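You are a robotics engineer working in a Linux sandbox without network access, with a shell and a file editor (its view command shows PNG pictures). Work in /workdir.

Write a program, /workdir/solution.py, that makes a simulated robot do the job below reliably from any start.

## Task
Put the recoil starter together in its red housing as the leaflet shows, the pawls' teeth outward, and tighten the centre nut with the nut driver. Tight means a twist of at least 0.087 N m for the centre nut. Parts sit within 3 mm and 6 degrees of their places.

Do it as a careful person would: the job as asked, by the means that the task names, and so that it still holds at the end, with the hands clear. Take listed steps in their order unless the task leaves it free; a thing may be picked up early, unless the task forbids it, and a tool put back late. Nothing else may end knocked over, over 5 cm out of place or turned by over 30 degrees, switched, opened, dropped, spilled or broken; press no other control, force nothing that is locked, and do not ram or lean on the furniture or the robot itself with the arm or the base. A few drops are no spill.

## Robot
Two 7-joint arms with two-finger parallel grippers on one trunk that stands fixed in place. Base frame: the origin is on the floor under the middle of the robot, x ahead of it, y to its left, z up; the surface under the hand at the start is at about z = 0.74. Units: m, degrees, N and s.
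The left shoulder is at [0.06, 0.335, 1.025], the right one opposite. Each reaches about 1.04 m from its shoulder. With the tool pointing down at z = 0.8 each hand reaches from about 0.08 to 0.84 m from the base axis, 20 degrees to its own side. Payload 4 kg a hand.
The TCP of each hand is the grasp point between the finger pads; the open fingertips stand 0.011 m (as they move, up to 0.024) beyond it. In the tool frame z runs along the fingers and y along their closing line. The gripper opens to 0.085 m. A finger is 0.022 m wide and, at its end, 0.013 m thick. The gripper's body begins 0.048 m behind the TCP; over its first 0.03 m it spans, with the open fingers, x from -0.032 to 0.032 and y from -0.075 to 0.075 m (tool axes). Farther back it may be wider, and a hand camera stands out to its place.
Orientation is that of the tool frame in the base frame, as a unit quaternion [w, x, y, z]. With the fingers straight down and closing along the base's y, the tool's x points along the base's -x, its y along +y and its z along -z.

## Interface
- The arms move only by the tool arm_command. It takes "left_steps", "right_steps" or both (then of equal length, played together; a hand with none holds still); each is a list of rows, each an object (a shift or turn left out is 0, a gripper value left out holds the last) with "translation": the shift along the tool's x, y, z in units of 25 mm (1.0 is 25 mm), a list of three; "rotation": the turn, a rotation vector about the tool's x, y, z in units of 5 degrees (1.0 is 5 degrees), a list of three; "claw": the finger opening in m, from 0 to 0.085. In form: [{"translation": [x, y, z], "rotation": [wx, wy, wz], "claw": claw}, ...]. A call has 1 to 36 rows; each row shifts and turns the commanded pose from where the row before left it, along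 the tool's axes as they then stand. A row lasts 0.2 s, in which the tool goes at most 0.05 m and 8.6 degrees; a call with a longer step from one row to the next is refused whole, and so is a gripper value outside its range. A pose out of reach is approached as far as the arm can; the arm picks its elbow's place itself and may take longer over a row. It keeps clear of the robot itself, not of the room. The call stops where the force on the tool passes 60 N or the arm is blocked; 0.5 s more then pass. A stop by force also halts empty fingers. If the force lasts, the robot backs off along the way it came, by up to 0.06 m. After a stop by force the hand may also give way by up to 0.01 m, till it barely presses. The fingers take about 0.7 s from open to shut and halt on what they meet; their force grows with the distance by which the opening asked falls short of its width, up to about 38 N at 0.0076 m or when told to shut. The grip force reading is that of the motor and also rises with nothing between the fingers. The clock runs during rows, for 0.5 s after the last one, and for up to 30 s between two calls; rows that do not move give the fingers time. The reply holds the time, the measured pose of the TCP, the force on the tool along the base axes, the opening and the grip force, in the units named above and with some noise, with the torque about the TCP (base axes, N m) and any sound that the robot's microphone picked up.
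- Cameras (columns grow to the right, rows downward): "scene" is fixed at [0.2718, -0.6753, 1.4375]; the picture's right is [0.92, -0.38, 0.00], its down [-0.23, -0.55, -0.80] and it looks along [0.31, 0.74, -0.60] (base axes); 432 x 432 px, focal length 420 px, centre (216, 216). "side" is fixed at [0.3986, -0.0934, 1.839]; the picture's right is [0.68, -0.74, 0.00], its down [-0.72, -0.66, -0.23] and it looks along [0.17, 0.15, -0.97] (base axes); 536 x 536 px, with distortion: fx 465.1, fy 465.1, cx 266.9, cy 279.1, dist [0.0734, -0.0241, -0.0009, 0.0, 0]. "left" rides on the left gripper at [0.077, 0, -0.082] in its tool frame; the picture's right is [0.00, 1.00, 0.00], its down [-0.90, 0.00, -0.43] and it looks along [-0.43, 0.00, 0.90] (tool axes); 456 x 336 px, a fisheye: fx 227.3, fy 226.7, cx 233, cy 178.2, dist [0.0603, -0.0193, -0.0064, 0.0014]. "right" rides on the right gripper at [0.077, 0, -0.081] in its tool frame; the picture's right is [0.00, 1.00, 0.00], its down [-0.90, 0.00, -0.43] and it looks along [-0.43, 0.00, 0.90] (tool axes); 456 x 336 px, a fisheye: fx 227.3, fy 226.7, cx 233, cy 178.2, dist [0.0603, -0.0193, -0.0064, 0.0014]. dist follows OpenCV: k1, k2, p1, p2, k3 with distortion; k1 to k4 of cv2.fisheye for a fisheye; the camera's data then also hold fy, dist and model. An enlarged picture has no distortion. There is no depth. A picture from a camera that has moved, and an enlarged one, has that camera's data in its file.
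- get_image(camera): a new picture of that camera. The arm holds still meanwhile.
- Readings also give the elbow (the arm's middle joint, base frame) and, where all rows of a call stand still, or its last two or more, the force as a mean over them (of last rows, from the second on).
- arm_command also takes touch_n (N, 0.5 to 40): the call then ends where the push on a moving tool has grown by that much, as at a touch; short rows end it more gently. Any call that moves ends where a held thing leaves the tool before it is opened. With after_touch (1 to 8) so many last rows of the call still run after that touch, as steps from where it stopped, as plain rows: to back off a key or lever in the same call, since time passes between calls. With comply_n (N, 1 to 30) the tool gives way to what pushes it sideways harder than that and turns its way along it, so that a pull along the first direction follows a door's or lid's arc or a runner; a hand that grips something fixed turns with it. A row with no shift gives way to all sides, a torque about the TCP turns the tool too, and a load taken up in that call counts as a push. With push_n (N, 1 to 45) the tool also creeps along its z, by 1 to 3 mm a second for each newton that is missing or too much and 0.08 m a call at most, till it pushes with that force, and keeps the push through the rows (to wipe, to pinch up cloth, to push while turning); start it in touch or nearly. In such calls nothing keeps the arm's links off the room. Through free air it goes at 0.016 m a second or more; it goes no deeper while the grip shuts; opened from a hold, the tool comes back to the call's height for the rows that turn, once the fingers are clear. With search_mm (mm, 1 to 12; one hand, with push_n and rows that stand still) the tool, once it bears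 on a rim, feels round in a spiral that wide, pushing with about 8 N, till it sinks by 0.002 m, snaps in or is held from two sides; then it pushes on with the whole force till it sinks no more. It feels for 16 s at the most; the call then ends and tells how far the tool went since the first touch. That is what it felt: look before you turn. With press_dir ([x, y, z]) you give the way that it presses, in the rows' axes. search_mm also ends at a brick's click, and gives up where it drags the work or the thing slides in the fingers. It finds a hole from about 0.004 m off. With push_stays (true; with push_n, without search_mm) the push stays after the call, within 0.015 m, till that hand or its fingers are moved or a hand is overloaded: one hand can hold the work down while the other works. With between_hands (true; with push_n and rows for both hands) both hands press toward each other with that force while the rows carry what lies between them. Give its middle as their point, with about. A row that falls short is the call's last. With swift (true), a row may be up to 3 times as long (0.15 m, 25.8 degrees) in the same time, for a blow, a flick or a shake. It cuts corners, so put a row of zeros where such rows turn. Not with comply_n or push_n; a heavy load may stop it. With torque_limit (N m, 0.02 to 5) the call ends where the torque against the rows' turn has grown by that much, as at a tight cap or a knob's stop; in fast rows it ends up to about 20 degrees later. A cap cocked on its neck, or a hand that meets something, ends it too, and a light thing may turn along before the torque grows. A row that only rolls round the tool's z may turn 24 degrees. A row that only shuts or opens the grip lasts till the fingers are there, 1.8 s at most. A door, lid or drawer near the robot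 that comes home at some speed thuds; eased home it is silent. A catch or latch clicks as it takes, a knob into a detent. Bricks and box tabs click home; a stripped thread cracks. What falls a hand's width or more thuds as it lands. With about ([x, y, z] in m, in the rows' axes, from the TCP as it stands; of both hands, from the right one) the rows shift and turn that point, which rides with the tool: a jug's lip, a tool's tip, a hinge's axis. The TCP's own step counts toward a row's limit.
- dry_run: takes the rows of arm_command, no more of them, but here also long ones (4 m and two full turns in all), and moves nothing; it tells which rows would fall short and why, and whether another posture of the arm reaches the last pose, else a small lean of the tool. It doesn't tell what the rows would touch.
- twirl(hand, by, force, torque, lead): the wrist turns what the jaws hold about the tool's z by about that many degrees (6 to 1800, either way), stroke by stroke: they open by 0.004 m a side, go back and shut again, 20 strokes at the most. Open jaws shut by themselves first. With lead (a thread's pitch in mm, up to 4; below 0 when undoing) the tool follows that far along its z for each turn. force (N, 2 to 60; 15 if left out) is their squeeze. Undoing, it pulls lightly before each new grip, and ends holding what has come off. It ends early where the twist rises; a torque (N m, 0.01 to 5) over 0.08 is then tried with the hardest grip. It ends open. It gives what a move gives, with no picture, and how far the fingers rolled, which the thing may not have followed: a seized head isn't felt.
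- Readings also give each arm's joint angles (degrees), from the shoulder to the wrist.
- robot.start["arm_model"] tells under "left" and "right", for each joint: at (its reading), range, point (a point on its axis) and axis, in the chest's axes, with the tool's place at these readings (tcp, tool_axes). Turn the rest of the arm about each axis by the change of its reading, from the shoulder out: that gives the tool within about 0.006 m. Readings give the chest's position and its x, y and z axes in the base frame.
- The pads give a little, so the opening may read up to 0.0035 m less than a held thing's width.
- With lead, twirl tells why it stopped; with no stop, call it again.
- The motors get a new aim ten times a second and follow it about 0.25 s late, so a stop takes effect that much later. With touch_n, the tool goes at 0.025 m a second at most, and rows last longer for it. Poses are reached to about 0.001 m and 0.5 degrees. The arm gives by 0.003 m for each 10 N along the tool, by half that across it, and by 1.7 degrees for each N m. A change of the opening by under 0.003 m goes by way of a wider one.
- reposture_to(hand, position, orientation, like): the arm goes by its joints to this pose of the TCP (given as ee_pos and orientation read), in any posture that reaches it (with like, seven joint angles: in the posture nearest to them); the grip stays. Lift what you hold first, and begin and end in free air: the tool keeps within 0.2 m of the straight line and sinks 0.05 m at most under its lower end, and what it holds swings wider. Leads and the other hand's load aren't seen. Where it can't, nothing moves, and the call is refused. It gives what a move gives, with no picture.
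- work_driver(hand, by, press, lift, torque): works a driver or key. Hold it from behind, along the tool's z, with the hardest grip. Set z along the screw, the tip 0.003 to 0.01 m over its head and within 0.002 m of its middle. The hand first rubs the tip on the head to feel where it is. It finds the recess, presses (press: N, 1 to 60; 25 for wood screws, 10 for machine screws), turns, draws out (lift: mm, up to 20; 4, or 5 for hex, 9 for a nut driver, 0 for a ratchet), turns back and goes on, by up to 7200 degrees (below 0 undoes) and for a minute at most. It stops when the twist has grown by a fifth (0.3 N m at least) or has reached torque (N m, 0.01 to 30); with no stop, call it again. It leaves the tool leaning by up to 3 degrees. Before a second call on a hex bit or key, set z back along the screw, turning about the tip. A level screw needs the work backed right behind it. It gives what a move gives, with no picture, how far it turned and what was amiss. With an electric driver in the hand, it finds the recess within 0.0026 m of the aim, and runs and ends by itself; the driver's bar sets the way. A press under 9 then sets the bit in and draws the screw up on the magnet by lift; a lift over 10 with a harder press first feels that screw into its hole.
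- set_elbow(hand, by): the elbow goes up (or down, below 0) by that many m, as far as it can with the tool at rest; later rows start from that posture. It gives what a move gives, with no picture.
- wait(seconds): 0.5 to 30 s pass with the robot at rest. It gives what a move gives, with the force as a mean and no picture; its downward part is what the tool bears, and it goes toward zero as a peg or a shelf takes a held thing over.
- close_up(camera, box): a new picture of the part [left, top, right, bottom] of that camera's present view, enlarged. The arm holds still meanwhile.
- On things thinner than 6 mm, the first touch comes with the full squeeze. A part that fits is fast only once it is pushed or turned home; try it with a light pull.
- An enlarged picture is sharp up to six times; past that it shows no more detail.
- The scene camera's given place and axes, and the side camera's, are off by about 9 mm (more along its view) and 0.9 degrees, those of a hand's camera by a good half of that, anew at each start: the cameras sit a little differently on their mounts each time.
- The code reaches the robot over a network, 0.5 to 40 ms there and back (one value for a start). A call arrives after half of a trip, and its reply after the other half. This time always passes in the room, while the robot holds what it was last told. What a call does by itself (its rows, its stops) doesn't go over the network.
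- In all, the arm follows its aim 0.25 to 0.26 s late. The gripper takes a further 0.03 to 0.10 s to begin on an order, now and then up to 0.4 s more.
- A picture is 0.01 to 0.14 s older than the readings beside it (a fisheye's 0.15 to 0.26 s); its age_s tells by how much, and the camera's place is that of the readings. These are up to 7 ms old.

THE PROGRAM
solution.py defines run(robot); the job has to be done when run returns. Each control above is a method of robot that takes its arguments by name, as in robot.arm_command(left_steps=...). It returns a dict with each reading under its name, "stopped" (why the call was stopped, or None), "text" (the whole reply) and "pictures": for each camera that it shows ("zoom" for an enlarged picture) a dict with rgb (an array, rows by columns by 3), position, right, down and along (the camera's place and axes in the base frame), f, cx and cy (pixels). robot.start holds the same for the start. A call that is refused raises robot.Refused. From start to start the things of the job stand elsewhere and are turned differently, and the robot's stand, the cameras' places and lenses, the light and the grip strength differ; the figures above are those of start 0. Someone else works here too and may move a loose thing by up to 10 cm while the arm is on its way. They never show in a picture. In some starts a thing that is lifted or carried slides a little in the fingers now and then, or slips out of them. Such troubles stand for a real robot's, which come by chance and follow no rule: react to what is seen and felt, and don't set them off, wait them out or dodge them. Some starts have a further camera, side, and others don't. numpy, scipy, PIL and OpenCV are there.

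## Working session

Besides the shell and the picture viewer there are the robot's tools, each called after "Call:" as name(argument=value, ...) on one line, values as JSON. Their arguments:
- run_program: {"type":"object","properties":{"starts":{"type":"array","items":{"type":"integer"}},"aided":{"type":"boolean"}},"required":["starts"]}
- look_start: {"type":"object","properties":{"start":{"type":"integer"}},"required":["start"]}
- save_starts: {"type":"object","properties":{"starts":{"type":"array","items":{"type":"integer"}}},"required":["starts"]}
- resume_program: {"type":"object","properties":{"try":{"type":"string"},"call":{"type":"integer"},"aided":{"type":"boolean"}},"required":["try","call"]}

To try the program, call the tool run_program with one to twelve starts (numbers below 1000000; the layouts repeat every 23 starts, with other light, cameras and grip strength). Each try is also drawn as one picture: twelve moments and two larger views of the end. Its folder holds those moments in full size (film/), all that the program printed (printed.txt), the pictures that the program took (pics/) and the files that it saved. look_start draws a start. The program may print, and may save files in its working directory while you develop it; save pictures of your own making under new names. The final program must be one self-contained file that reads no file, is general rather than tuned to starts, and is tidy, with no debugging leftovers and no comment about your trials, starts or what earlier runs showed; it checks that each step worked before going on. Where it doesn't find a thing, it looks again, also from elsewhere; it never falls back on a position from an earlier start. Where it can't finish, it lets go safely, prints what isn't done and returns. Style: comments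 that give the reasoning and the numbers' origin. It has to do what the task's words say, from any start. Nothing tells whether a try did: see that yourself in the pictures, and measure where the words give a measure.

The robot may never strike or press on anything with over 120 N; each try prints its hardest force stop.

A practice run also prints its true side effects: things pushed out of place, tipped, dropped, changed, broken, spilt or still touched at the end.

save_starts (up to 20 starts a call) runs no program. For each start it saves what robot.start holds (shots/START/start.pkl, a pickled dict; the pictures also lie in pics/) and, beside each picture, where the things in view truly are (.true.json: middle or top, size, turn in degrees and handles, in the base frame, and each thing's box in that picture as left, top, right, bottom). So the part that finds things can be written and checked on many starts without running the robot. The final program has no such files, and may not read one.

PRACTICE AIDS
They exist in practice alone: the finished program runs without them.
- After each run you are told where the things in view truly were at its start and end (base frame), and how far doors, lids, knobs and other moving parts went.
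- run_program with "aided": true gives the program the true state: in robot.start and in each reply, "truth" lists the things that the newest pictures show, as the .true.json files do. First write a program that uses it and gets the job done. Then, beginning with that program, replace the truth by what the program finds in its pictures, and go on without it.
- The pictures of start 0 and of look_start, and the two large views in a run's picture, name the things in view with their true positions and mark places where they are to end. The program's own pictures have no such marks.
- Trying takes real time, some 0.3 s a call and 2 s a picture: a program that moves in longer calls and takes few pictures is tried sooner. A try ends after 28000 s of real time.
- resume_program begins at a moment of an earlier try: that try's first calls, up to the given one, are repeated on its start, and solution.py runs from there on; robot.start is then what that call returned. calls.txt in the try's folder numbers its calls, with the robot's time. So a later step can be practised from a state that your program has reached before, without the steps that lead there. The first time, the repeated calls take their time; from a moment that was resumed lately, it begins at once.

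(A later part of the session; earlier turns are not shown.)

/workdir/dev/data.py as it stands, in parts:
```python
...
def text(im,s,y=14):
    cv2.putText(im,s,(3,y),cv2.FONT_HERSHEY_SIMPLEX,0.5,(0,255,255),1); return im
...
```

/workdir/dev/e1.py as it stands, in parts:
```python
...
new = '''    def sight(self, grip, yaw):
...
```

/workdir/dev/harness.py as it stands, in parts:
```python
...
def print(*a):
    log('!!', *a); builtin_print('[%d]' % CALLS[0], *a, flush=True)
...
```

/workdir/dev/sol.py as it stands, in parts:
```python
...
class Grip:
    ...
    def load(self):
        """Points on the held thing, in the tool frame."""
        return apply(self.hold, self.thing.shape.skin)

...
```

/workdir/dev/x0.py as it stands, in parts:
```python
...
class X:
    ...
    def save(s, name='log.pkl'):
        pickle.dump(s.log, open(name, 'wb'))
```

```bash
cd /workdir; cat mont.py | head -20; python3 - <<'E'
import glob,re,json
fs=sorted(glob.glob('runs/069_start83/pics/*_zoom.png'))
n=[int(f.split('/')[-1][:3]) for f in fs]
groups=[n[i] for i in range(len(n)-3) if n[i+3]==n[i]+3 and n[i]>350]
print(groups)
from PIL import Image, ImageDraw
W=250
im=Image.new('RGB',(W*6,W*((len(groups)*2+5)//6)))
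for k,g in enumerate(groups):
    for j in (0,1):
        p=Image.open(f'runs/069_start83/pics/{g+2+j:03d}_zoom.png').convert('RGB').resize((W,W))
        ImageDraw.Draw(p).text((3,3),str(g+2+j),fill=(0,255,0))
        i=2*k+j; im.paste(p,(W*(i%6),W*(i//6)))
im.save('v/s83.png')
E
```

```text
import sys, cv2, numpy as np
def montage(ims, cols, out, size=None):
    if size: ims=[cv2.resize(i,(size,int(size*i.shape[0]/i.shape[1])),interpolation=cv2.INTER_CUBIC) for i in ims]
    h=max(i.shape[0] for i in ims); w=max(i.shape[1] for i in ims)
    rows=(len(ims)+cols-1)//cols
    M=np.zeros((rows*h,cols*w,3),np.uint8)
    for k,i in enumerate(ims):
        if i.ndim==2: i=np.dstack([i]*3)
        M[(k//cols)*h:(k//cols)*h+i.shape[0],(k%cols)*w:(k%cols)*w+i.shape[1]]=i
    cv2.imwrite(out,M)
if __name__=='__main__':
    out=sys.argv[1]; cols=int(sys.argv[2]); size=int(sys.argv[3])
    ims=[]
    for f in sys.argv[4:]:
        i=cv2.imread(f)
        cv2.putText(i,'/'.join(f.split('/')[-3:]).replace('pics/','').replace('.png',''),(3,14),cv2.FONT_HERSHEY_SIMPLEX,0.45,(0,255,255),1)
        ims.append(i)
    montage(ims,cols,out,size or None)
[393, 410, 439, 469, 491, 514, 531, 592, 609, 637, 665, 687, 709]
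```

View /workdir/v/s83.png

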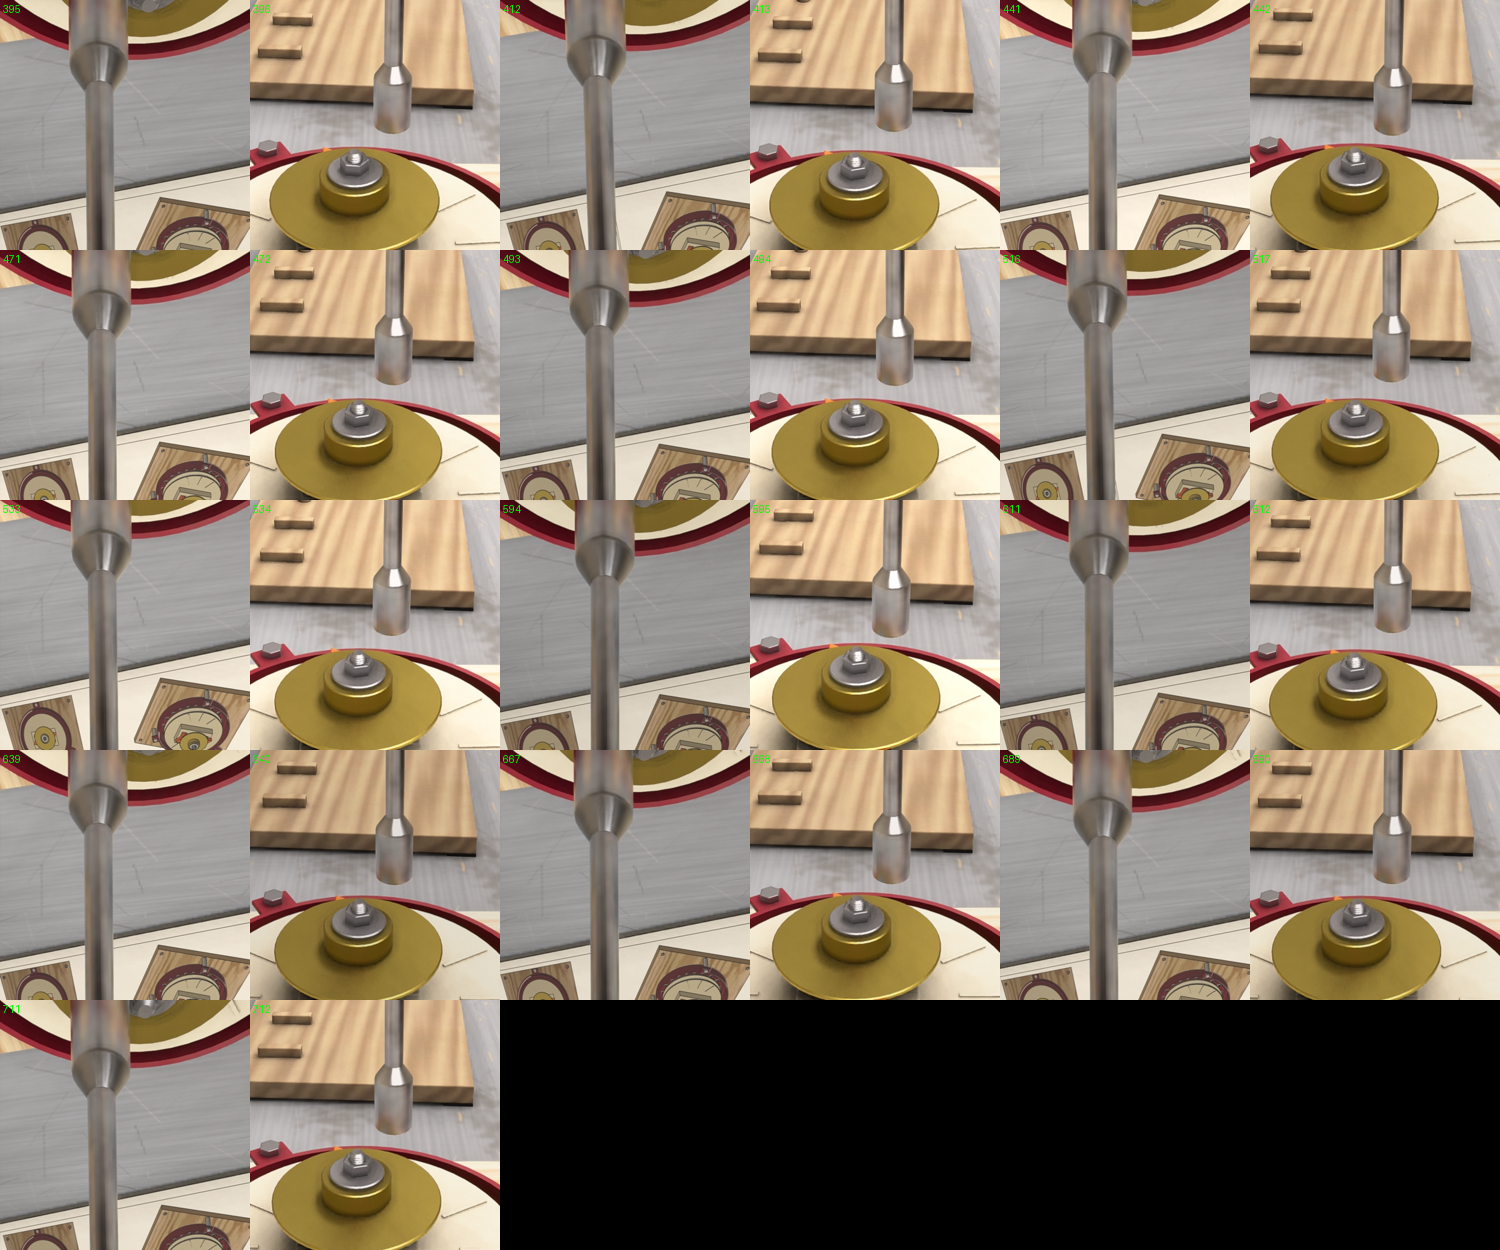

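```bash
cd /workdir; sed -n 1,140p src/c_view.py
```

```text
# ------------------------------------------------------------------------------------------------ vision

class View:
    """A picture with its lens and the camera's pose (x right, y down, z along the view)."""

    def __init__(self, picture, pose):
        self.rgb = np.asarray(picture['rgb'])[..., :3]
        self.focal = np.array([picture['f'], picture.get('fy', picture['f'])], float)
        self.principal = np.array([picture['cx'], picture['cy']], float)
        self.fisheye = picture['dist'] if picture.get('model') == 'fisheye' else None
        self.pose, self.eye = pose, pose[:3, 3]

    def _bend(self, theta):
        return theta * (1 + sum(k * theta ** (2 * i + 2) for i, k in enumerate(self.fisheye)))

    def project(self, P):
        v = (np.asarray(P) - self.eye) @ self.pose[:3, :3]
        if self.fisheye is None:
            return self.principal + self.focal * v[..., :2] / np.maximum(v[..., 2:], 1e-3)
        rho = np.linalg.norm(v[..., :2], axis=-1, keepdims=True) + 1e-12
        return self.principal + self.focal * v[..., :2] / rho * self._bend(np.arctan2(rho, v[..., 2:]))

    def ray(self, uv):
        v = (np.asarray(uv, float) - self.principal) / self.focal
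        if self.fisheye is not None:
            rho = np.linalg.norm(v, axis=-1, keepdims=True) + 1e-12
            theta = np.linspace(0, 1.4, 200)
            v = v / rho * np.tan(np.interp(rho, self._bend(theta), theta))
        return unit(np.concatenate([v, np.ones_like(v[..., :1])], -1) @ self.pose[:3, :3].T)

    def on_level(self, uv, z):
        ray = self.ray(uv)
        return self.eye + ray * (z - self.eye[2]) / np.minimum(ray[..., 2:], -0.05)

    def inside(self, uv, margin=2):
        return ((uv >= margin) & (uv < np.array(self.rgb.shape[1::-1]) - 1 - margin)).all(-1)

    def scale(self, point):
        """Pixels per metre at a point."""
        return self.focal[0] / max(np.dot(point - self.eye, self.pose[:3, 2]), 0.02)

    def plan(self, centre, half, pixel):
        """The picture as it falls on the level square round a point, and each pixel's place there."""
        g = np.arange(-half, half, pixel)
        P = np.dstack([*np.meshgrid(centre[0] + g, centre[1] + g), np.full((len(g), len(g)), centre[2])])
        smooth = cv2.GaussianBlur(self.rgb, (0, 0), 0.4 * pixel * self.scale(centre))
        return lookup(smooth, self.project(P)), P

    def tints(self):
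        """The tones of red, green and blue, and how strongly they ripple from one pixel to the next."""
        fine = tones(self.rgb, 0.8)
        return np.dstack([fine, cv2.GaussianBlur(np.abs(fine - tones(self.rgb, 2)).mean(2), (0, 0), 2)])

    def field(self, blur):
        return self._field(round(max(blur, 0.8) * 4) / 4)

    def _field(self, blur):
        return edge_field(self.rgb, blur)

    def edges(self, shape, T, blockers=()):
        """A shape's visible edge points, with their pixels and their normals in the picture."""
        P, D = shape.seen(T, self.eye, blockers)
        uv = self.project(P)
        along = self.project(P + 0.1 * MM * D) - uv
        return P, uv, unit(np.c_[along[:, 1], -along[:, 0]])


LYING = [2 * MM, 2 * MM, 0.02 * MM, 0.03, 0.03, 5]        # the slack of a thing that lies on a known level
FAINT_EDGE = 0.02       # the table's brush marks and the cameras' grain stay below this step per blur radius


def lookup(image, uv):
    uv = np.asarray(uv, np.float32)
    return cv2.remap(image, uv[..., 0], uv[..., 1], cv2.INTER_LINEAR)


def tones(rgb, blur):
    """The smoothed picture on a logarithmic scale, on which an edge's step hardly depends on the light."""
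    return cv2.GaussianBlur(np.log(rgb.astype(np.float32) + 25), (0, 0), blur)


def edge_field(rgb, blur):
    """Edge directions as doubled-angle vectors: about 1 long on a clear edge and 0 on a plain surface."""
    smooth = tones(rgb, 0.8 * blur)
    gx, gy = (cv2.Sobel(smooth, cv2.CV_32F, i, 1 - i, scale=blur / 8) for i in (1, 0))
    xx, xy, yy = (cv2.GaussianBlur((a * b).mean(2), (0, 0), 0.6 * blur) for a, b in ((gx, gx), (gx, gy), (gy, gy)))
    return np.dstack([xx - yy, 2 * xy]) / (xx + yy + FAINT_EDGE ** 2)[..., None]


def doubled(normals):
    return np.c_[normals[:, 0] ** 2 - normals[:, 1] ** 2, 2 * normals[:, 0] * normals[:, 1]]


def agreement(shape, T, views, blockers=(), tolerance=0.3 * MM):
    """How well the pictures' edges follow a shape's: 0 for chance, 1 for a clear edge all along."""
    scores = []
    for view in views:
        _, uv, normals = view.edges(shape, T, blockers)
        keep = view.inside(uv)
        if keep.sum() < 8:
            scores.append(0.0)
            continue
        field = view.field(tolerance * view.scale(shape.centre(T)))
        scores.append((lookup(field, uv[None, keep])[0] * doubled(normals[keep])).sum(1).mean())
    return float(np.mean(scores))


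def novelty(shape, T, view, known, tolerance):
    """Like agreement, but it does not count edges that run along known ones (their pixels and normals)."""
    _, uv, normals = view.edges(shape, T)
    scale = view.scale(shape.centre(T))
    scores = (lookup(view.field(tolerance * scale), uv[None])[0] * doubled(normals)).sum(1)
    near = (np.abs(known[0] - uv.mean(0)) < 1.5 * shape.radius * scale).all(1)
    apart, across = (uv[:, None] - known[0][near]) / scale, known[1][near]
    explained = ((np.abs((apart * across).sum(2)) < tolerance + 0.8 * MM) & (np.abs(normals @ across.T) > 0.8)
                 & (np.linalg.norm(apart, axis=2) < tolerance + 2.5 * MM)).any(1)
    return float((scores * view.inside(uv) * np.where(explained, 0.25, 1)).mean())


# What sets the small parts off from table, wood and housing: orange, bright metal, blue, and black glinting coils.
TINTS = {PAWL: lambda r, g, b, _: 2 * np.minimum(r - g, g - b), NUT: lambda r, g, b, _: b,
         STEEL_WASHER: lambda r, g, b, _: 0.5 * b, BLUE_WASHER: lambda r, g, b, _: 0.5 * (b - r),
         SPRING: lambda r, g, b, ripple: 3 * ripple - 0.15 * r}


def standout(shape, T, view):
    """A bonus of up to 0.3 for a part that has more of its own tint than anything round it."""
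    if shape not in TINTS:
        return 0.0
    centre = shape.centre(T)
    uv = view.project(centre)
    body = view.project(apply(T, shape.skin)) - uv
    around = regular((shape.radius + 2.5 * MM) * view.scale(centre), 24)
    inner, outer = (np.percentile(TINTS[shape](*lookup(view.tints, uv + spots[None])[0].T), 92)
                    for spots in (np.vstack([0.45 * body, 0.85 * body]), around))
    return float(np.clip(inner - outer, -0.3, 0.3))
```

```bash
cd /workdir; cat src/d_hand.py; cat runs/069_start83/pics/395_zoom.json; ls runs/069_start83/pics | head -12; cat runs/069_start83/pics/000_left.json;  cat runs/069_start99/pics/000_left.json
```

```text
# ------------------------------------------------------------------------------------------------- hands

WRIST_TO_TCP = 0.31
UPPER_ARM, FOREARM = 0.421, 0.314
ARM_REACH = 0.727       # shoulder to wrist, leaving the elbow bent by some 17 degrees
# A hand's roll counts from where its camera faces the shoulder and grows as the camera swings inward.
# The last joint ends near 0 and 350, so all work keeps to this range and never crosses its ends.
ROLL_RANGE = (10, 325)
POSTURE = [0, 20, -30, 85, 10, 80, 140]      # joint angles with the elbow up and the wrist unwound
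ROW_SHIFT, ROW_TURN = 0.04, 8.0
STILL_ROWS = 3          # a picture matches the readings only once the arm has stood for this long


class Link:
    """The robot and its latest readings."""

    def __init__(self, robot):
        self.robot, self.readings = robot, robot.start

    def call(self, control, **arguments):
        try:
            reply = getattr(self.robot, control)(**arguments)
        except self.robot.Refused as refusal:
            raise Trouble(f'{control} was refused: {refusal}') from None
        if 'left_ee_pos' in reply:
            self.readings = reply
        return reply


def camera_axes(picture):
    u, _, v = np.linalg.svd(np.array([picture['right'], picture['down'], picture['along']], float).T)
    return u @ v


def rows_between(poses):
    steps = [inv(a) @ b for a, b in zip(poses, poses[1:])]
    return [{'translation': (step[:3, 3] / 0.025).tolist(), 'rotation': (rotvec(step[:3, :3]) / 5).tolist()}
            for step in steps]


class Hand:
    def __init__(self, link, side):
        start = link.readings
        self.link, self.side, self.sign = link, side, 1 if side == 'left' else -1
        self.shoulder = np.array(start['chest position']) + start['arm_model'][side]['point'][1]
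        self.aim = self.pose                    # the commanded pose, from which the rows count
        self.grip = None                        # how it holds a part, while it does
        self.astray = False                     # whether the arm has run into a joint's end or the like
        self.lens = start['pictures'][side]
        axes = camera_axes(self.lens)
        self.camera_turn = self.aim[:3, :3].T @ axes
        # The camera's true pose, relative to the TCP and the reported camera axes. Calibration corrects it.
        self.mount = frame(p=axes.T @ (self.lens['position'] - self.aim[:3, 3]))

    @property
    def pose(self):
        w, x, y, z = self.link.readings[self.side + '_orientation']
        return frame(Rotation.from_quat([x, y, z, w]).as_matrix(), self.link.readings[self.side + '_ee_pos'])

    @property
    def opening(self):
        return self.link.readings[self.side + '_grip_width']

    @property
    def joints(self):
        return self.link.readings[self.side + '_joint angles']

    @property
    def is_flipped(self):
        """Whether the shoulder has swung over backward, as it can when the wrist passes close to it."""
        return self.joints[1] < 0 and abs(self.joints[0]) > 90

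    # ---- what the arm can do

    def outward(self, point):
        return unit((point - self.shoulder) * (1, 1, 0))

    def arm(self, T):
        """The line from the shoulder to the wrist."""
        return T[:3, 3] - WRIST_TO_TCP * T[:3, 2] - self.shoulder

    def bearing(self, T):
        return heading(self.arm(T))

    def roll(self, T):
        upright = swing(T[:3, 2], -Z) @ T[:3, :3]
        return (self.sign * (heading(-upright[:, 0]) - self.bearing(T)) + 15) % 360 - 15

    def orientation(self, point, roll, lean=0.0):
        """The tool's axes for working at a point, with the fingers leaning away from the shoulder."""
        out = self.outward(point)
        return turn(np.cross(out, Z), lean) @ turn(Z, heading(out) + self.sign * roll) @ DOWN

    def reaches(self, T):
        arm = self.arm(T)
        length = np.linalg.norm(arm)
        if not 0.3 < length < ARM_REACH or not ROLL_RANGE[0] <= self.roll(T) <= ROLL_RANGE[1]:
            return False
        dip = math.acos((FOREARM ** 2 + length ** 2 - UPPER_ARM ** 2) / (2 * FOREARM * length))
        forearm = turn(np.cross(Z, arm), 0.6 * math.degrees(dip)) @ arm      # the elbow is up and somewhat out
        return angle(forearm, T[:3, 2]) < 108       # the wrist bends by 117 degrees at most

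    # ---- moving

    def path(self, start, end, shift=ROW_SHIFT, turn_by=ROW_TURN):
        """Poses from start to end that roll the way round which the last joint allows."""
        yaws = [self.bearing(T) + self.sign * self.roll(T) for T in (start, end)]
        leans = [frame(swing(-Z, T[:3, 2]), T[:3, 3]) for T in (start, end)]
        turning = abs(yaws[1] - yaws[0]) + np.linalg.norm(rotvec(leans[0][:3, :3].T @ leans[1][:3, :3]))
        n = max(1, math.ceil(np.linalg.norm(end[:3, 3] - start[:3, 3]) / shift), math.ceil(turning / turn_by))
        return [blend(*leans, s) @ frame(turn(Z, yaws[0] + s * (yaws[1] - yaws[0])) @ DOWN)
                for s in np.arange(1, n + 1) / n]

    def rows(self, waypoints, shift=ROW_SHIFT, turn_by=ROW_TURN):
        poses = [self.aim]
        for waypoint in waypoints:
            if np.abs(waypoint - poses[-1]).max() > 1e-6 or waypoint is waypoints[-1]:
                poses += self.path(poses[-1], waypoint, shift, turn_by)
        return rows_between(poses)

    def command(self, rows, **options):
        return self.link.call('arm_command', **{self.side + '_steps': rows}, **options)

    def follow(self, poses, **options):
        """Steps from pose to pose while in touch with the work. Returns why it stopped early, or None."""
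        stopped = self.command(rows_between([self.pose, *poses]), **options)['stopped']
        self.aim = self.pose
        return stopped

    def move(self, *waypoints, opening=None, still=0, shift=ROW_SHIFT, touch=None, within=8 * MM):
        """Goes through the waypoints. With touch (N) it tells whether a touch ended the move early."""
        rows = self.rows(waypoints, shift) + [{} for _ in range(still)]
        if opening is not None:
            rows[0]['claw'] = float(np.clip(opening, 0, 0.085))
        for i in range(0, len(rows), 36):
            stopped = self.command(rows[i:i + 36], **({'touch_n': touch} if touch else {}))['stopped']
            if stopped:
                self.aim = self.pose
                if touch and 'as much as was asked' in stopped:
                    return True
                raise Trouble(f'the {self.side} hand {stopped}')
        miss = inv(waypoints[-1]) @ self.pose
        if np.linalg.norm(miss[:3, 3]) > within or np.linalg.norm(rotvec(miss[:3, :3])) > 5:
            log('short', self.link.readings['text'][:600], self.link.readings[self.side + '_joint angles'], waypoints[-1].round(3).tolist())
            self.aim, self.astray = self.pose, True
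            raise Trouble(f'the {self.side} hand fell short')
        # The readings scatter by 0.5 mm round the commanded pose; a part of the difference is real drift.
        self.aim = blend(waypoints[-1], self.pose, 0.3)
        return False

    def nudge(self, by, touch=None, shift=4 * MM):
        """A short straight move. Counted from the measured pose, it takes out the joints' backlash."""
        return self.move(shifted(self.aim, by), touch=touch, shift=shift)

    def unwind(self, T):
        """Goes to a pose in free air by the joints, and so into the usual posture."""
        x, y, z, w = Rotation.from_matrix(T[:3, :3]).as_quat().tolist()
        self.link.call('reposture_to', hand=self.side, position=T[:3, 3].tolist(), orientation=[w, x, y, z], like=POSTURE)
        self.aim, self.astray = self.pose, False

    def ease_wrist(self):
        """Rolls the last joint a third of the way back to the middle of its range."""
        roll = -self.sign * self.joints[6] / 3      # the arms are mirror images
        self.follow([self.pose @ frame(turn(Z, roll * k / 4)) for k in range(1, 5)])

    def set_opening(self, opening):
        self.command([{'claw': float(np.clip(opening, 0, 0.085))}])

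    # ---- looking

    def camera(self, T):
        return frame(T[:3, :3] @ self.camera_turn, T[:3, 3]) @ self.mount

    def viewpoint(self, point, distance, roll, aside=0.0, slant=18.0, lean=0):
        """A pose that shows a point slant degrees off the tool's axis, where the fingers don't cover it."""
        eye = self.camera(np.eye(4))[:3, 3]
        sight = unit(np.array([-math.tan(math.radians(slant)), math.tan(math.radians(aside)), 1]))
        for leaning, rolled in itertools.product(range(lean, 50, 3), (roll, roll + 10, roll + 20)):
            R = self.orientation(point, rolled, leaning)
            T = frame(R, point - R @ (eye + distance * sight))
            if self.reaches(T):
                return T
        return None

    def look(self, point, radius=None):
        """A picture from the hand's camera: all of it, or enlarged to some radius round a point."""
        if radius is None:
            picture = self.link.call('get_image', camera=self.side)['pictures'][self.side]
        else:
            wide = View(self.lens, self.camera(self.pose))
            size = np.array(wide.rgb.shape[1::-1])
            half = wide.focal[0] * math.atan(radius / np.linalg.norm(point - wide.eye))
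            half = float(np.clip(half, size[0] / 12, size[1] / 2))      # sharp up to six times
            middle = np.clip(wide.project(point), half, size - half)
            box = [round(v) for v in (*(middle - half), *(middle + half))]
            picture = self.link.call('close_up', camera=self.side, box=box)['pictures']['zoom']
        reported = frame(camera_axes(picture), self.pose[:3, 3])
        view = View(picture, reported @ self.mount)
        view.reported, view.target, view.radius = reported, point, radius
        return view


def slot_pixels(view, middle):
    """Where a view shows the middles of the housing's slots, their angles round the post, and its foot."""
    image, places = view.plan(middle, 0.1, 0.4 * MM)
    r, g, _ = channels(image)
    around = cv2.morphologyEx(r - g, cv2.MORPH_CLOSE, np.ones((23, 23), np.uint8))
    centres = []
    for blob in blobs((r - g < 0.5 * around) & (around > 12)):
        width, length = np.sqrt(12 * np.abs(np.linalg.eigvalsh(np.cov(places[blob][:, :2].T))))
        if 3.5 * MM < width < 7 * MM and 25 * MM < length < 31 * MM:        # a whole slot is 5 x 28 mm
            centres.append(places[blob].mean(0))
    if len(centres) < 9:
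        return None
    centres = np.array(centres)
    circle = least_squares(lambda c: np.linalg.norm(centres[:, :2] - c[:2], axis=1) - c[2],
                           [*middle[:2], SLOT_RADIUS], loss='soft_l1', f_scale=MM, x_scale=MM)
    centres = centres[np.abs(circle.fun) < 1.5 * MM]
    if len(centres) < 9 or abs(circle.x[2] - SLOT_RADIUS) > 6 * MM:
        return None
    spokes = centres[:, :2] - circle.x[:2]
    return view.project(centres), np.arctan2(spokes[:, 1], spokes[:, 0]), np.r_[circle.x[:2], middle[2]]


def calibrate(sightings):
    """Fits the hands' camera mounts and the slot circle to (hand, view, pixels, angles, foot) sightings.

    Returns the circle's middle, the heading of one slot, and the typical miss in pixels."""
    hands = list(dict.fromkeys(hand for hand, *_ in sightings))
    phase = np.angle(np.exp(18j * np.concatenate([s[3] for s in sightings])).mean()) / 18
    pitch = math.radians(20)

    def mount(hand, x):
        change = x[4 + 6 * hands.index(hand):][:6]
        return hand.mount @ frame(Rotation.from_rotvec(change[3:]).as_matrix(), change[:3])

    def misses(x):
        result = []
        for hand, view, uv, angles, _ in sightings:
            a = np.round((angles - phase) / pitch) * pitch + x[3]
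            view.pose = view.reported @ mount(hand, x)
            view.eye = view.pose[:3, 3]
            result.append(view.project(x[:3] + SLOT_RADIUS * np.c_[np.cos(a), np.sin(a), 0 * a]) - uv)
        return np.concatenate(result).ravel()

    start = np.r_[np.mean([s[4] for s in sightings], axis=0), phase, np.zeros(6 * len(hands))]
    best = least_squares(misses, start, loss='soft_l1', f_scale=0.3, x_scale=MM).x
    miss = np.median(np.abs(misses(best)))
    for hand in hands:
        hand.mount = mount(hand, best)
    return best[:3], math.degrees(best[3]), miss


{"position": [0.5196, -0.0429, 0.9525], "right": [0.1504, 0.9886, 0.0003], "down": [-0.0061, 0.0005, 1.0], "along": [0.9886, -0.1504, 0.0062], "f": 797.1, "cx": 205.5, "cy": 779.6, "age_s": 0.209}000_left.json
000_left.png
000_right.json
000_right.png
000_scene.json
000_scene.png
000_side.json
000_side.png
005_right.json
005_right.png
008_zoom.json
008_zoom.png
{"position": [0.3758, 0.0779, 1.1725], "right": [0.0011, 1.0, 0.0009], "down": [0.9028, -0.0015, 0.4299], "along": [0.4299, 0.0003, -0.9028], "f": 227.3, "cx": 233.0, "cy": 178.2, "fy": 226.7, "dist": [0.0603, -0.0193, -0.0064, 0.0014], "model": "fisheye", "age_s": 0.204}{"position": [0.3548, 0.3293, 1.1998], "right": [0.0008, 1.0, -0.0], "down": [0.9029, -0.0007, 0.4299], "along": [0.4299, -0.0003, -0.9029], "f": 227.3, "cx": 233.0, "cy": 178.2, "fy": 226.7, "dist": [0.0603, -0.0193, -0.0064, 0.0014], "model": "fisheye", "age_s": 0.258}
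```

```bash
cd /workdir; python3 - <<'E'
import glob,json,numpy as np
from PIL import Image, ImageDraw
runs={'069_start83':(.655,-.05),'069_start99':(.555,.15),'069_start95':(.555,0),'069_start103':(.555,.1),'065_start37':(.655,-.05)}
out=[]
for r,(x,y) in runs.items():
    fs=sorted(glob.glob(f'runs/{r}/pics/*_zoom.png'))
    n=[int(f.split('/')[-1][:3]) for f in fs]
    groups=[n[i] for i in range(len(n)-3) if n[i+3]==n[i]+3 and n[i]>200]
    for g in groups[:1]+groups[-1:]:
        for k in (0,2):
            j=json.load(open(f'runs/{r}/pics/{g+k:03d}_zoom.json')); p=Image.open(f'runs/{r}/pics/{g+k:03d}_zoom.png').convert('RGB')
            v=np.array([x,y,.833])-j['position']; c=[v@j[a] for a in('right','down','along')]
            uv=(j['cx']+j['f']*c[0]/c[2], j['cy']+j['f']*c[1]/c[2])
            print(r,g+k,p.size,j['position'],j['along'],j['f'],j['cy'],np.round(uv),round(np.degrees(np.arctan2(-c[1],c[2])),1),round(np.degrees(np.arctan(j['cy']/j['f'])),1))
            if g==groups[0]:
                ImageDraw.Draw(p).ellipse([uv[0]-3,uv[1]-3,uv[0]+3,uv[1]+3],outline=(0,255,0)); out.append(p.resize((300,300)))
im=Image.new('RGB',(1500,600))
for i,p in enumerate(out): im.paste(p,(300*(i//2),300*(i%2)))
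im.save('v/s83b.png')
E
```

```text
069_start83 393 (456, 456) [0.5196, -0.0429, 0.9526] [0.9886, -0.1504, 0.0062] 194.7 249.9 [258.  75.] 41.9 52.1
069_start83 395 (456, 456) [0.5196, -0.0429, 0.9525] [0.9886, -0.1504, 0.0062] 797.1 779.6 [285.  65.] 41.9 44.4
069_start83 709 (456, 456) [0.5214, -0.0418, 0.9533] [0.9884, -0.1517, -0.0121] 194.7 249.8 [252.  78.] 41.4 52.1
069_start83 711 (456, 456) [0.5215, -0.0418, 0.9534] [0.9884, -0.1518, -0.012] 799.5 780.6 [279.  74.] 41.5 44.3
069_start99 423 (456, 456) [0.4596, 0.0567, 0.9531] [0.6506, 0.7594, 0.0063] 194.7 249.8 [201.  72.] 42.5 52.1
069_start99 425 (456, 456) [0.4596, 0.0567, 0.9532] [0.6506, 0.7594, 0.0064] 810.5 793.1 [187.  51.] 42.5 44.4
069_start99 479 (456, 456) [0.4567, 0.0555, 0.9518] [0.6499, 0.7601, 0.0033] 194.7 249.9 [200.  78.] 41.4 52.1
069_start99 481 (456, 456) [0.4567, 0.0555, 0.9519] [0.65, 0.76, 0.0033] 821.7 801.9 [174.  76.] 41.5 44.3
069_start95 631 (456, 456) [0.4397, -0.0673, 0.9519] [0.8111, 0.5848, 0.0027] 194.9 249.6 [204.  74.] 42.0 52.0
069_start95 633 (456, 456) [0.4397, -0.0673, 0.952] [0.8112, 0.5847, 0.0026] 823.4 807.1 [193.  66.] 42.0 44.4
069_start95 687 (456, 456) [0.4381, -0.0686, 0.9534] [0.8133, 0.5817, -0.0059] 194.9 249.6 [205.  78.] 41.4 52.0
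069_start95 689 (456, 456) [0.438, -0.0686, 0.9534] [0.8135, 0.5815, -0.0059] 831.7 814.8 [194.  83.] 41.4 44.4
069_start103 448 (456, 456) [0.4532, 0.0169, 0.9519] [0.7131, 0.701, 0.0069] 194.7 249.9 [220.  71.] 42.6 52.1
069_start103 450 (456, 456) [0.4532, 0.0169, 0.9519] [0.7132, 0.7009, 0.0068] 798.6 788.6 [228.  53.] 42.6 44.6
069_start103 486 (456, 456) [0.4497, 0.0151, 0.9514] [0.7137, 0.7001, 0.0203] 194.6 250.1 [217.  72.] 42.4 52.1
069_start103 488 (456, 456) [0.4497, 0.0151, 0.9515] [0.7137, 0.7001, 0.0202] 792.5 786.5 [229.  62.] 42.4 44.8
065_start37 559 (456, 456) [0.5232, -0.0437, 0.9531] [0.9879, -0.1548, 0.0019] 194.3 250.4 [267.  72.] 42.6 52.2
065_start37 561 (456, 456) [0.5232, -0.0437, 0.953] [0.9879, -0.1548, 0.0019] 769.6 753.1 [294.  46.] 42.6 44.4
065_start37 626 (456, 456) [0.5222, -0.042, 0.952] [0.9884, -0.152, 0.0029] 193.5 250.5 [272.  76.] 42.0 52.3
065_start37 628 (456, 456) [0.5222, -0.042, 0.9519] [0.9884, -0.152, 0.0028] 766.0 751.7 [285.  62.] 42.0 44.5
```

View /workdir/v/s83b.png

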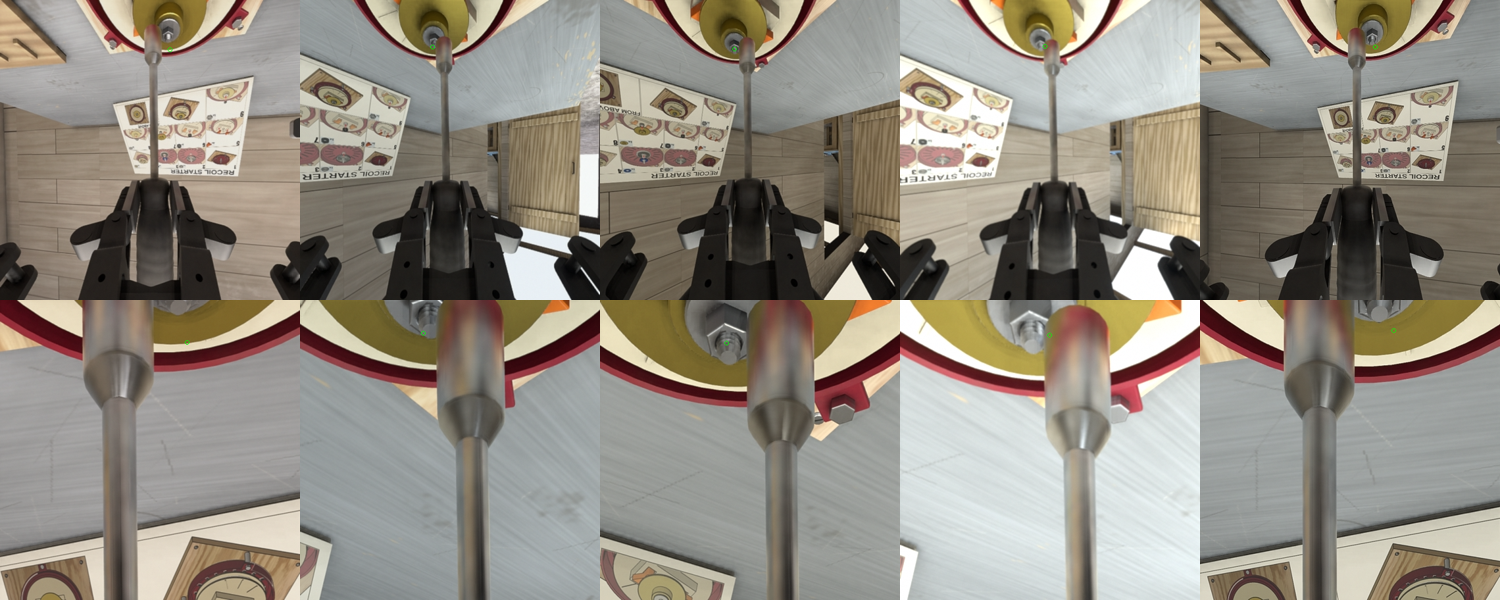

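```bash
cd /workdir; cat dev/r0.py; sed -n 1,71p dev/harness.py; cat dev/replay.py | head -40; ls runs/054_start14/state* runs/066_start77/state*
```

```text
_run0 = run
def run(robot):
    try: _run0(robot)
    except Cap: builtin_print('capped')
import pickle, os, glob, time, traceback
np.set_printoptions(suppress=True, linewidth=200, precision=2)
CALLS, JOB, LAST = [0], [], {}
LOGFILE = open('log.txt', 'w')
def fmt(x):
    if isinstance(x, np.ndarray) and x.shape == (3,) and np.abs(x).max() < 1.2 and x[2] > .7 and x[0] > .3: return np.round(x, 4).tolist()
    return round(float(x), 4) if isinstance(x, float) else x
def log(*a):
    builtin_print('[%d %.0f]' % (CALLS[0], JOB[0].link.readings['t'] if JOB else 0), *map(fmt, a), flush=True, file=LOGFILE)
import builtins; builtin_print = builtins.print
def print(*a):
    log('!!', *a); builtin_print('[%d]' % CALLS[0], *a, flush=True)
_call = Link.call
def _counted(self, control, **k):
    CALLS[0] += 1
    r = _call(self, control, **k)
    if r.get('truth') is not None and r.get('pictures'): LAST['truth'] = r['truth']
    if r.get('stopped'): log('  stop', control, r['stopped'][:60] if 'as much as was asked' in r['stopped'] else r['stopped'])
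    for key in r:
        if 'sound' in key or 'heard' in key: log('  SOUND', r[key])
    return r
Link.call = _counted
_init = Workshop.__init__
def _init2(self, robot):
    _init(self, robot); JOB.append(self)
Workshop.__init__ = _init2
SH = {v.name: v for v in list(globals().values()) if isinstance(v, Shape)}
TRUE = {HOLDER: 'holder', REEL: 'reel', PLATE: 'plate', CASSETTE: 'cassette', BLUE_WASHER: 'blue', STEEL_WASHER: 'steel', PAWL: 'pawl', SPRING: 'friction', NUT: 'centre nut', DRIVER: 'driver', LEAFLET: 'leaflet'}
def seen(job, shape):
    return [(t['centre'], t['yaw'], t.get('tilt')) for t in LAST.get('truth', []) if TRUE[shape] in t['name']]
def stock_report(job):
    return ''.join('\n      %s %s rest %d' % (t.shape.name, t.centre.round(3).tolist(), t.shape.rests.index(t.rest)) for t in job.bench.things)
def checkpoint(job, left):
    st = dict(things=[(t.shape.name, t.pose, t.measured, t.seated) for t in job.bench.things], hands={h.side: (h.mount, h.camera_turn, h.aim, h.lens, h.shoulder) for h in job.hands}, first=job.hands[0].side, calls=CALLS[0], left=left)
    pickle.dump(st, open(f'state_{CALLS[0]}.pkl', 'wb')); log('CHECKPOINT', left, 'cpu', round(time.process_time()))
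save = checkpoint
def restore(cls, robot, path, call=None):
    st = pickle.load(open(path, 'rb'))
    job = cls.__new__(cls); job.link = Link(robot); job.hands = []; job.wide_views, job.tiles = [], []
    for side in (st['first'], 'left' if st['first'] == 'right' else 'right'):
        h = Hand.__new__(Hand); h.astray = False; h.link, h.side, h.sign, h.grip = job.link, side, 1 if side == 'left' else -1, None
        h.mount, h.camera_turn, h.aim, h.lens, h.shoulder = st['hands'][side]; job.hands.append(h)
    job.bench = Bench(st['things'][0][1])
    for n, T, m, s in st['things'][1:]:
        t = Thing(SH[n], T); t.measured, t.seated = m, s; job.bench.things.append(t)
    CALLS[0] = call or st['calls']; JOB.append(job); job.left = st.get('left')
    if call:
        for h in job.hands: h.aim = h.pose
    return job
def go_on(robot, path):
    job = restore(Job, robot, path)
    steps = list(job.steps())[-job.left:]
    while steps:
        job.persevere(steps.pop(0)[1]); checkpoint(job, len(steps))
    job.withdraw()
def tail(r):
    return {k: v for k, v in r.items() if not k.startswith(('left', 'right', 'chest')) and k not in ('t', 'text', 'truth', 'pictures') and v is not None}
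def true(r, name):
    return [(t['centre'], t['yaw'], t.get('tilt'), t['foot_top_z']) for t in r.get('truth', []) if name in t['name']]
def truth_of(job, *names):
    r = job.link.robot.get_image(camera='scene'); CALLS[0] += 1
    return [(true(r, n)[0][1], true(r, n)[0][3][0]) if true(r, n) else None for n in names]
DUMP = []
def dump():
    for t in DUMP:
        for v in t[3]: v.fields = {}
    pickle.dump([(a, b, c, [v.__dict__ for v in d], [(f.boxes, p) for f, p in e if isinstance(f, Fingers)]) for a, b, c, d, e in DUMP], open('dump.pkl', 'wb'))
KEPT = []
def keep(*a):
    KEPT.append([[{k: x for k, x in v.__dict__.items() if k not in ('fields', 'tints')} for v in t] if isinstance(t, list) else t for t in a])
    pickle.dump(KEPT[-1], open(f'kept_{CALLS[0]}.pkl', 'wb')); return ''
"""Feeds the pictures of a run to the logging version: python3 dev/replay.py RUN START PICTURES"""
import sys, os, json, glob, pickle, numpy as np
from PIL import Image
from scipy.spatial.transform import Rotation
run, start, count = os.path.abspath(sys.argv[1]), sys.argv[2], int(sys.argv[3])
os.makedirs('/workdir/v/replay', exist_ok=True); os.chdir('/workdir/v/replay')
sys.path.insert(0, '/workdir'); import solution as sol
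class Done(BaseException): pass
class Fake:
    class Refused(Exception): pass
    def __init__(s):
        s.start = pickle.load(open(f'/workdir/shots/{start}/start.pkl', 'rb')); s.r = {k: v for k, v in s.start.items() if k != 'pictures'}
        s.files = [f for f in sorted(glob.glob(run + '/pics/*.png')) if not os.path.basename(f).startswith('000')][:count]
        s.T, s.cam = {}, {}
        for side in ('left', 'right'):
            w, x, y, z = s.r[side + '_orientation']; s.T[side] = sol.frame(Rotation.from_quat([x, y, z, w]).as_matrix(), s.r[side + '_ee_pos'])
            p = s.start['pictures'][side]; s.cam[side] = sol.inv(s.T[side]) @ sol.frame(sol.camera_axes(p), p['position'])
    def reply(s):
        for side, T in s.T.items():
            if s.files:
                d = json.load(open(s.files[0][:-4] + '.json')); P = sol.frame(sol.camera_axes(d), d['position']) @ sol.inv(s.cam[side])
                if np.linalg.norm(P[:3, 3] - T[:3, 3]) < .007 and np.abs(P - T).max() < .03: T = P
            x, y, z, w = Rotation.from_matrix(T[:3, :3]).as_quat()
            s.r = {**s.r, side + '_orientation': [w, x, y, z], side + '_ee_pos': T[:3, 3].tolist(), side + '_joint angles': sol.POSTURE, 'stopped': None, 'text': ''}
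        return s.r
    def reposture_to(s, hand, position, orientation, like):
        w, x, y, z = orientation; s.T[hand] = sol.frame(Rotation.from_quat([x, y, z, w]).as_matrix(), position); return s.reply()
    def arm_command(s, **k):
        for h in sol.JOB[0].hands:
            if h.side + '_steps' in k:
                T = h.aim
                for row in k[h.side + '_steps']:
                    T = T @ sol.frame(Rotation.from_rotvec(np.array(row.get('rotation', [0] * 3)) * 5, degrees=True).as_matrix(), np.array(row.get('translation', [0] * 3)) * .025)
                s.T[h.side] = T
        return s.reply()
    def picture(s, camera):
        if not s.files: raise Done()
        f = s.files.pop(0); d = json.load(open(f[:-4] + '.json')); d['rgb'] = np.array(Image.open(f))
        off = np.linalg.norm((s.T[camera] @ s.cam[camera])[:3, 3] - d['position'])
        if off > .025: sol.log('REPLAY OFF', os.path.basename(f), off)
runs/054_start14/state_170.pkl
runs/054_start14/state_194.pkl
runs/054_start14/state_21.pkl
runs/054_start14/state_216.pkl
runs/054_start14/state_238.pkl
runs/054_start14/state_92.pkl
runs/066_start77/state_100.pkl
runs/066_start77/state_121.pkl
runs/066_start77/state_141.pkl
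runs/066_start77/state_161.pkl
runs/066_start77/state_181.pkl
runs/066_start77/state_236.pkl
runs/066_start77/state_257.pkl
runs/066_start77/state_276.pkl
runs/066_start77/state_29.pkl
runs/066_start77/state_294.pkl
runs/066_start77/state_332.pkl
runs/066_start77/state_348.pkl
runs/066_start77/state_428.pkl
runs/066_start77/state_432.pkl
runs/066_start77/state_436.pkl
```

```bash
cd /workdir; for f in runs/*/log.txt; do n=$(grep -c " sight " $f); [ $n -gt 0 ] && echo "$f $n $(grep ' sight ' $f | head -1 | cut -c1-110)"; done | tail -32; grep -h "try True\|try False" runs/066_start77/log.txt runs/066_start7[0-2]/log.txt | cut -c1-140; grep -h "stroke" runs/066_start77/log.txt | cut -c1-200
```

```text
runs/038_start3/log.txt 18 [324 771] sight 0.71 [0.69, 0.63] [0.0, 0.49] tip [ 2.24 -0.81 -1.13] nut [ 0.17 -0.31 -7.51] 25 neck [-0.15  
runs/039_start7/log.txt 8 [413 907] sight 0.67 [0.51, 0.58] [0.49, 0.54] tip [ 2.12 -1.95  0.43] nut [ 0.11 -0.26 -6.72] 45 neck [-1.8  
runs/041_start8/log.txt 4 [378 850] sight 0.66 [0.61, 0.67] [0.39, 0.57] tip [ 1.8  -1.21 -0.15] nut [ 0.63 -1.52 -6.62] 42 neck [-1.29 
runs/043_start10/log.txt 12 [760 1733] sight 0.72 [0.54, 0.63] [0.66, 0.65] tip [ 2.07 -0.69 -0.73] nut [ 0.53 -0.17 -6.32] 52 neck [-0.95
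runs/049_start5/log.txt 4 [394 871] sight 0.68 [0.6, 0.67] [0.57, 0.53] tip [ 1.44 -1.94 -0.4 ] nut [ 0.19 -0.51 -7.16] 22 neck [-0.84 -
runs/049_start6/log.txt 5 [438 976] sight 0.74 [0.56, 0.71] [0.48, 0.59] tip [ 2.54 -2.07 -0.71] nut [-0.5   0.45 -8.79] 5 neck [-0.18  
runs/050_start11/log.txt 3 [522 1173] sight 0.7 [0.66, 0.69] [0.0, 0.52] tip [ 2.38 -1.7  -0.44] nut [ 0.26 -0.64 -8.04] 37 neck [-0.5  -
runs/050_start2/log.txt 4 [334 798] sight 0.73 [0.61, 0.67] [0.46, 0.55] tip [ 3.75 -2.58  1.48] nut [ 0.66 -0.48 -7.46] 33 neck [-1.44 
runs/050_start9/log.txt 4 [366 832] sight 0.71 [0.63, 0.69] [0.56, 0.55] tip [ 1.67 -0.32 -0.64] nut [-0.08  0.85 -7.69] 44 neck [-0.93 
runs/052_start0/log.txt 4 [572 1267] sight 0.72 [0.59, 0.65] [0.5, 0.54] tip [ 1.95  0.9  -0.15] nut [ 0.37 -0.41 -6.72] 8 neck [ 0.53 -
runs/052_start1/log.txt 4 [381 830] sight 0.71 [0.66, 0.68] [0.02, 0.56] tip [ 3.43 -1.5  -0.26] nut [-0.02  0.11 -7.72] 19 neck [-1.13 
runs/052_start24/log.txt 3 [375 825] sight 0.71 [0.51, 0.67] [0.47, 0.56] tip [ 3.33 -2.47 -0.02] nut [-0.28  0.46 -8.13] 40 neck [-1.12 
runs/053_start12/log.txt 4 [413 929] sight 0.77 [0.6, 0.69] [0.55, 0.59] tip [ 2.17  1.37 -0.23] nut [-0.18  0.12 -7.48] 48 neck [-0.48 -
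runs/053_start13/log.txt 3 [443 1006] sight 0.66 [0.53, 0.59] [0.55, 0.59] tip [ 1.1  -0.39 -0.64] nut [ 0.29 -0.61 -7.52] 60 neck [ 0.19
runs/053_start15/log.txt 4 [323 761] sight 0.76 [0.59, 0.71] [0.62, 0.51] tip [ 2.38 -0.26 -0.13] nut [-0.37  0.17 -7.68] 36 neck [-0.78 
runs/055_start14/log.txt 4 [495 1090] sight 0.65 [0.68, 0.67] [0.35, 0.5] tip [ 2.12  0.34 -0.64] nut [ 0.3   0.41 -7.51] 20 neck [ 0.24 
runs/058_start16/log.txt 3 [408 926] sight 0.72 [0.64, 0.71] [0.55, 0.57] tip [ 1.98  1.52 -1.35] nut [-0.08 -0.73 -7.03] 38 neck [ 0.72 
runs/058_start17/log.txt 2 [580 1209] sight 0.73 [0.55, 0.65] [0.49, 0.53] tip [ 1.35 -0.44  1.4 ] nut [ 0.38 -0.35 -7.97] 23 neck [-1.23
runs/059_start18/log.txt 3 [474 1072] sight 0.68 [0.57, 0.67] [0.61, 0.55] tip [ 2.18  0.43 -1.24] nut [-0.71  0.62 -7.44] 37 neck [ 0.09
runs/059_start19/log.txt 3 [371 843] sight 0.69 [0.68, 0.67] [0.01, 0.56] tip [ 2.65 -1.02 -1.11] nut [ 0.35 -0.82 -7.6 ] 47 neck [-0.73 
runs/063_start22/log.txt 4 [402 860] sight 0.75 [0.62, 0.69] [0.61, 0.55] tip [ 1.77  0.15 -1.29] nut [ 0.19  0.48 -7.87] 32 neck [ 0.45 
runs/064_start21/log.txt 3 [425 882] sight 0.71 [0.58, 0.72] [0.6, 0.54] tip [ 2.13 -0.38 -0.17] nut [-0.03 -0.06 -7.43] 38 neck [-0.19 -
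runs/066_start50/log.txt 5 [918 1942] sight 0.7 [0.63, 0.69] [0.56, 0.59] tip [2.56 1.66 0.62] nut [ 0.27  0.67 -8.02] 33 neck [-1.93 -0.
runs/066_start70/log.txt 3 [464 1029] sight 0.71 [0.59, 0.63] [0.52, 0.52] tip [ 2.26 -0.13  0.08] nut [ 0.13  0.2  -7.92] 47 neck [-0.23
runs/066_start71/log.txt 4 [501 1035] sight 0.75 [0.59, 0.68] [0.57, 0.51] tip [-3.49  0.28  1.1 ] nut [ 0.26  0.42 -7.88] 9 neck [-2.07 
runs/066_start72/log.txt 4 [429 945] sight 0.75 [0.54, 0.66] [0.51, 0.57] tip [ 2.46 -1.14  0.71] nut [ 0.11 -0.07 -7.91] 23 neck [-1.5  
runs/066_start74/log.txt 3 [374 825] sight 0.72 [0.69, 0.67] [0.45, 0.53] tip [ 2.26 -0.94 -0.28] nut [ 0.01  0.3  -7.95] 6 neck [-0.58  
runs/066_start75/log.txt 3 [422 910] sight 0.72 [0.57, 0.71] [0.58, 0.56] tip [ 1.49 -0.71 -0.25] nut [-0.02  0.31 -7.84] 43 neck [-0.38 
runs/066_start77/log.txt 3 [367 807] sight 0.7 [0.67, 0.7] [0.59, 0.56] tip [ 2.92 -0.4  -1.04] nut [ 0.04  0.05 -8.03] 40 neck [-0.16 -0
[383 827] try True False [(-27.0, 0.828), (-75.0, 0.826), (118.0, 0.814), (-87.0, 0.773)]
[402 850] try True False [(-87.0, 0.828), (-81.0, 0.826), (113.0, 0.814), (-89.0, 0.773)]
[422 873] try True True [(-146.0, 0.828), (-84.0, 0.826), (110.0, 0.814), (-90.0, 0.773)]
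[480 1050] try True False [(33.0, 0.828), (-75.0, 0.826), (-108.0, 0.814), (93.0, 0.773)]
[499 1072] try True False [(-26.0, 0.828), (-81.0, 0.826), (-113.0, 0.814), (91.0, 0.773)]
[519 1096] try True True [(-66.0, 0.828), (-85.0, 0.826), (-116.0, 0.814), (89.0, 0.773)]
[518 1057] try True False [(-157.0, 0.828), (-59.0, 0.827), (-154.0, 0.815), (94.0, 0.773)]
[536 1079] try True False [(142.0, 0.828), (-61.0, 0.826), (-156.0, 0.814), (93.0, 0.773)]
[554 1099] try True False [(82.0, 0.828), (-64.0, 0.826), (-159.0, 0.814), (91.0, 0.773)]
[574 1122] try True True [(31.0, 0.828), (-68.0, 0.826), (-162.0, 0.814), (90.0, 0.772)]
[445 967] try True False [(-95.0, 0.828), (-85.0, 0.826), (-84.0, 0.814), (-86.0, 0.773)]
[463 988] try True False [(-155.0, 0.828), (-88.0, 0.826), (-86.0, 0.814), (-87.0, 0.773)]
[483 1010] try True False [(145.0, 0.828), (-91.0, 0.826), (-90.0, 0.814), (-89.0, 0.773)]
[504 1034] try True True [(102.0, 0.828), (-96.0, 0.826), (-94.0, 0.814), (-91.0, 0.772)]
[311 584] twirl 1.7 {'fingers rolled': 612.0, 'strokes': 4} [-0.16  0.49 21.62] [50.9, 60.1, 29.3, 46.0, -24.8, 80.1, -152.1] 0.0173
[324 652] twirl 2 {'fingers rolled': 720.0, 'strokes': 5} [ 0.54  0.59 18.02] [50.0, 57.7, 24.6, 51.0, -21.3, 74.2, -150.8] 0.0165
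[325 720] twirl 2 {'stopped': 'the twist at the wrist rose to the torque asked for', 'fingers rolled': 682.0, 'strokes': 6} [ 0.14 -0.31 16.92] [43.0, 56.7, 6.1, 50.7, -5.5, 72.3, -63.1] 0.0165
[326 730] twirl 0.62 {'stopped': 'the twist at the wrist rose to the torque asked for', 'fingers rolled': 1.0, 'strokes': 2} [ 0.04 -0.31 16.92] [43.1, 56.7, 6.3, 50.6, -5.7, 72.3, -64.1] 0.0165
[380 825] stroke 23 -11 -11 None [ 0.6 -2.7 -5.7] [-0.32, 0.11, 0.05]
[399 848] stroke 44 -11 -11 None [ 1.5  0.  -3.6] [-0.13, -0.09, 0.11]
[417 868] stroke 52 -5 -11 stopped in row 9 (left hand): the torque grew by t [ 0.3  0.1 -2.8] [-0.15, -0.01, -0.07]
[419 870] stroke -1 -10 -11 stopped in row 2 (left hand): the torque grew by t [-0.9  0.2  0.6] [-0.02, 0.07, 0.05]
```

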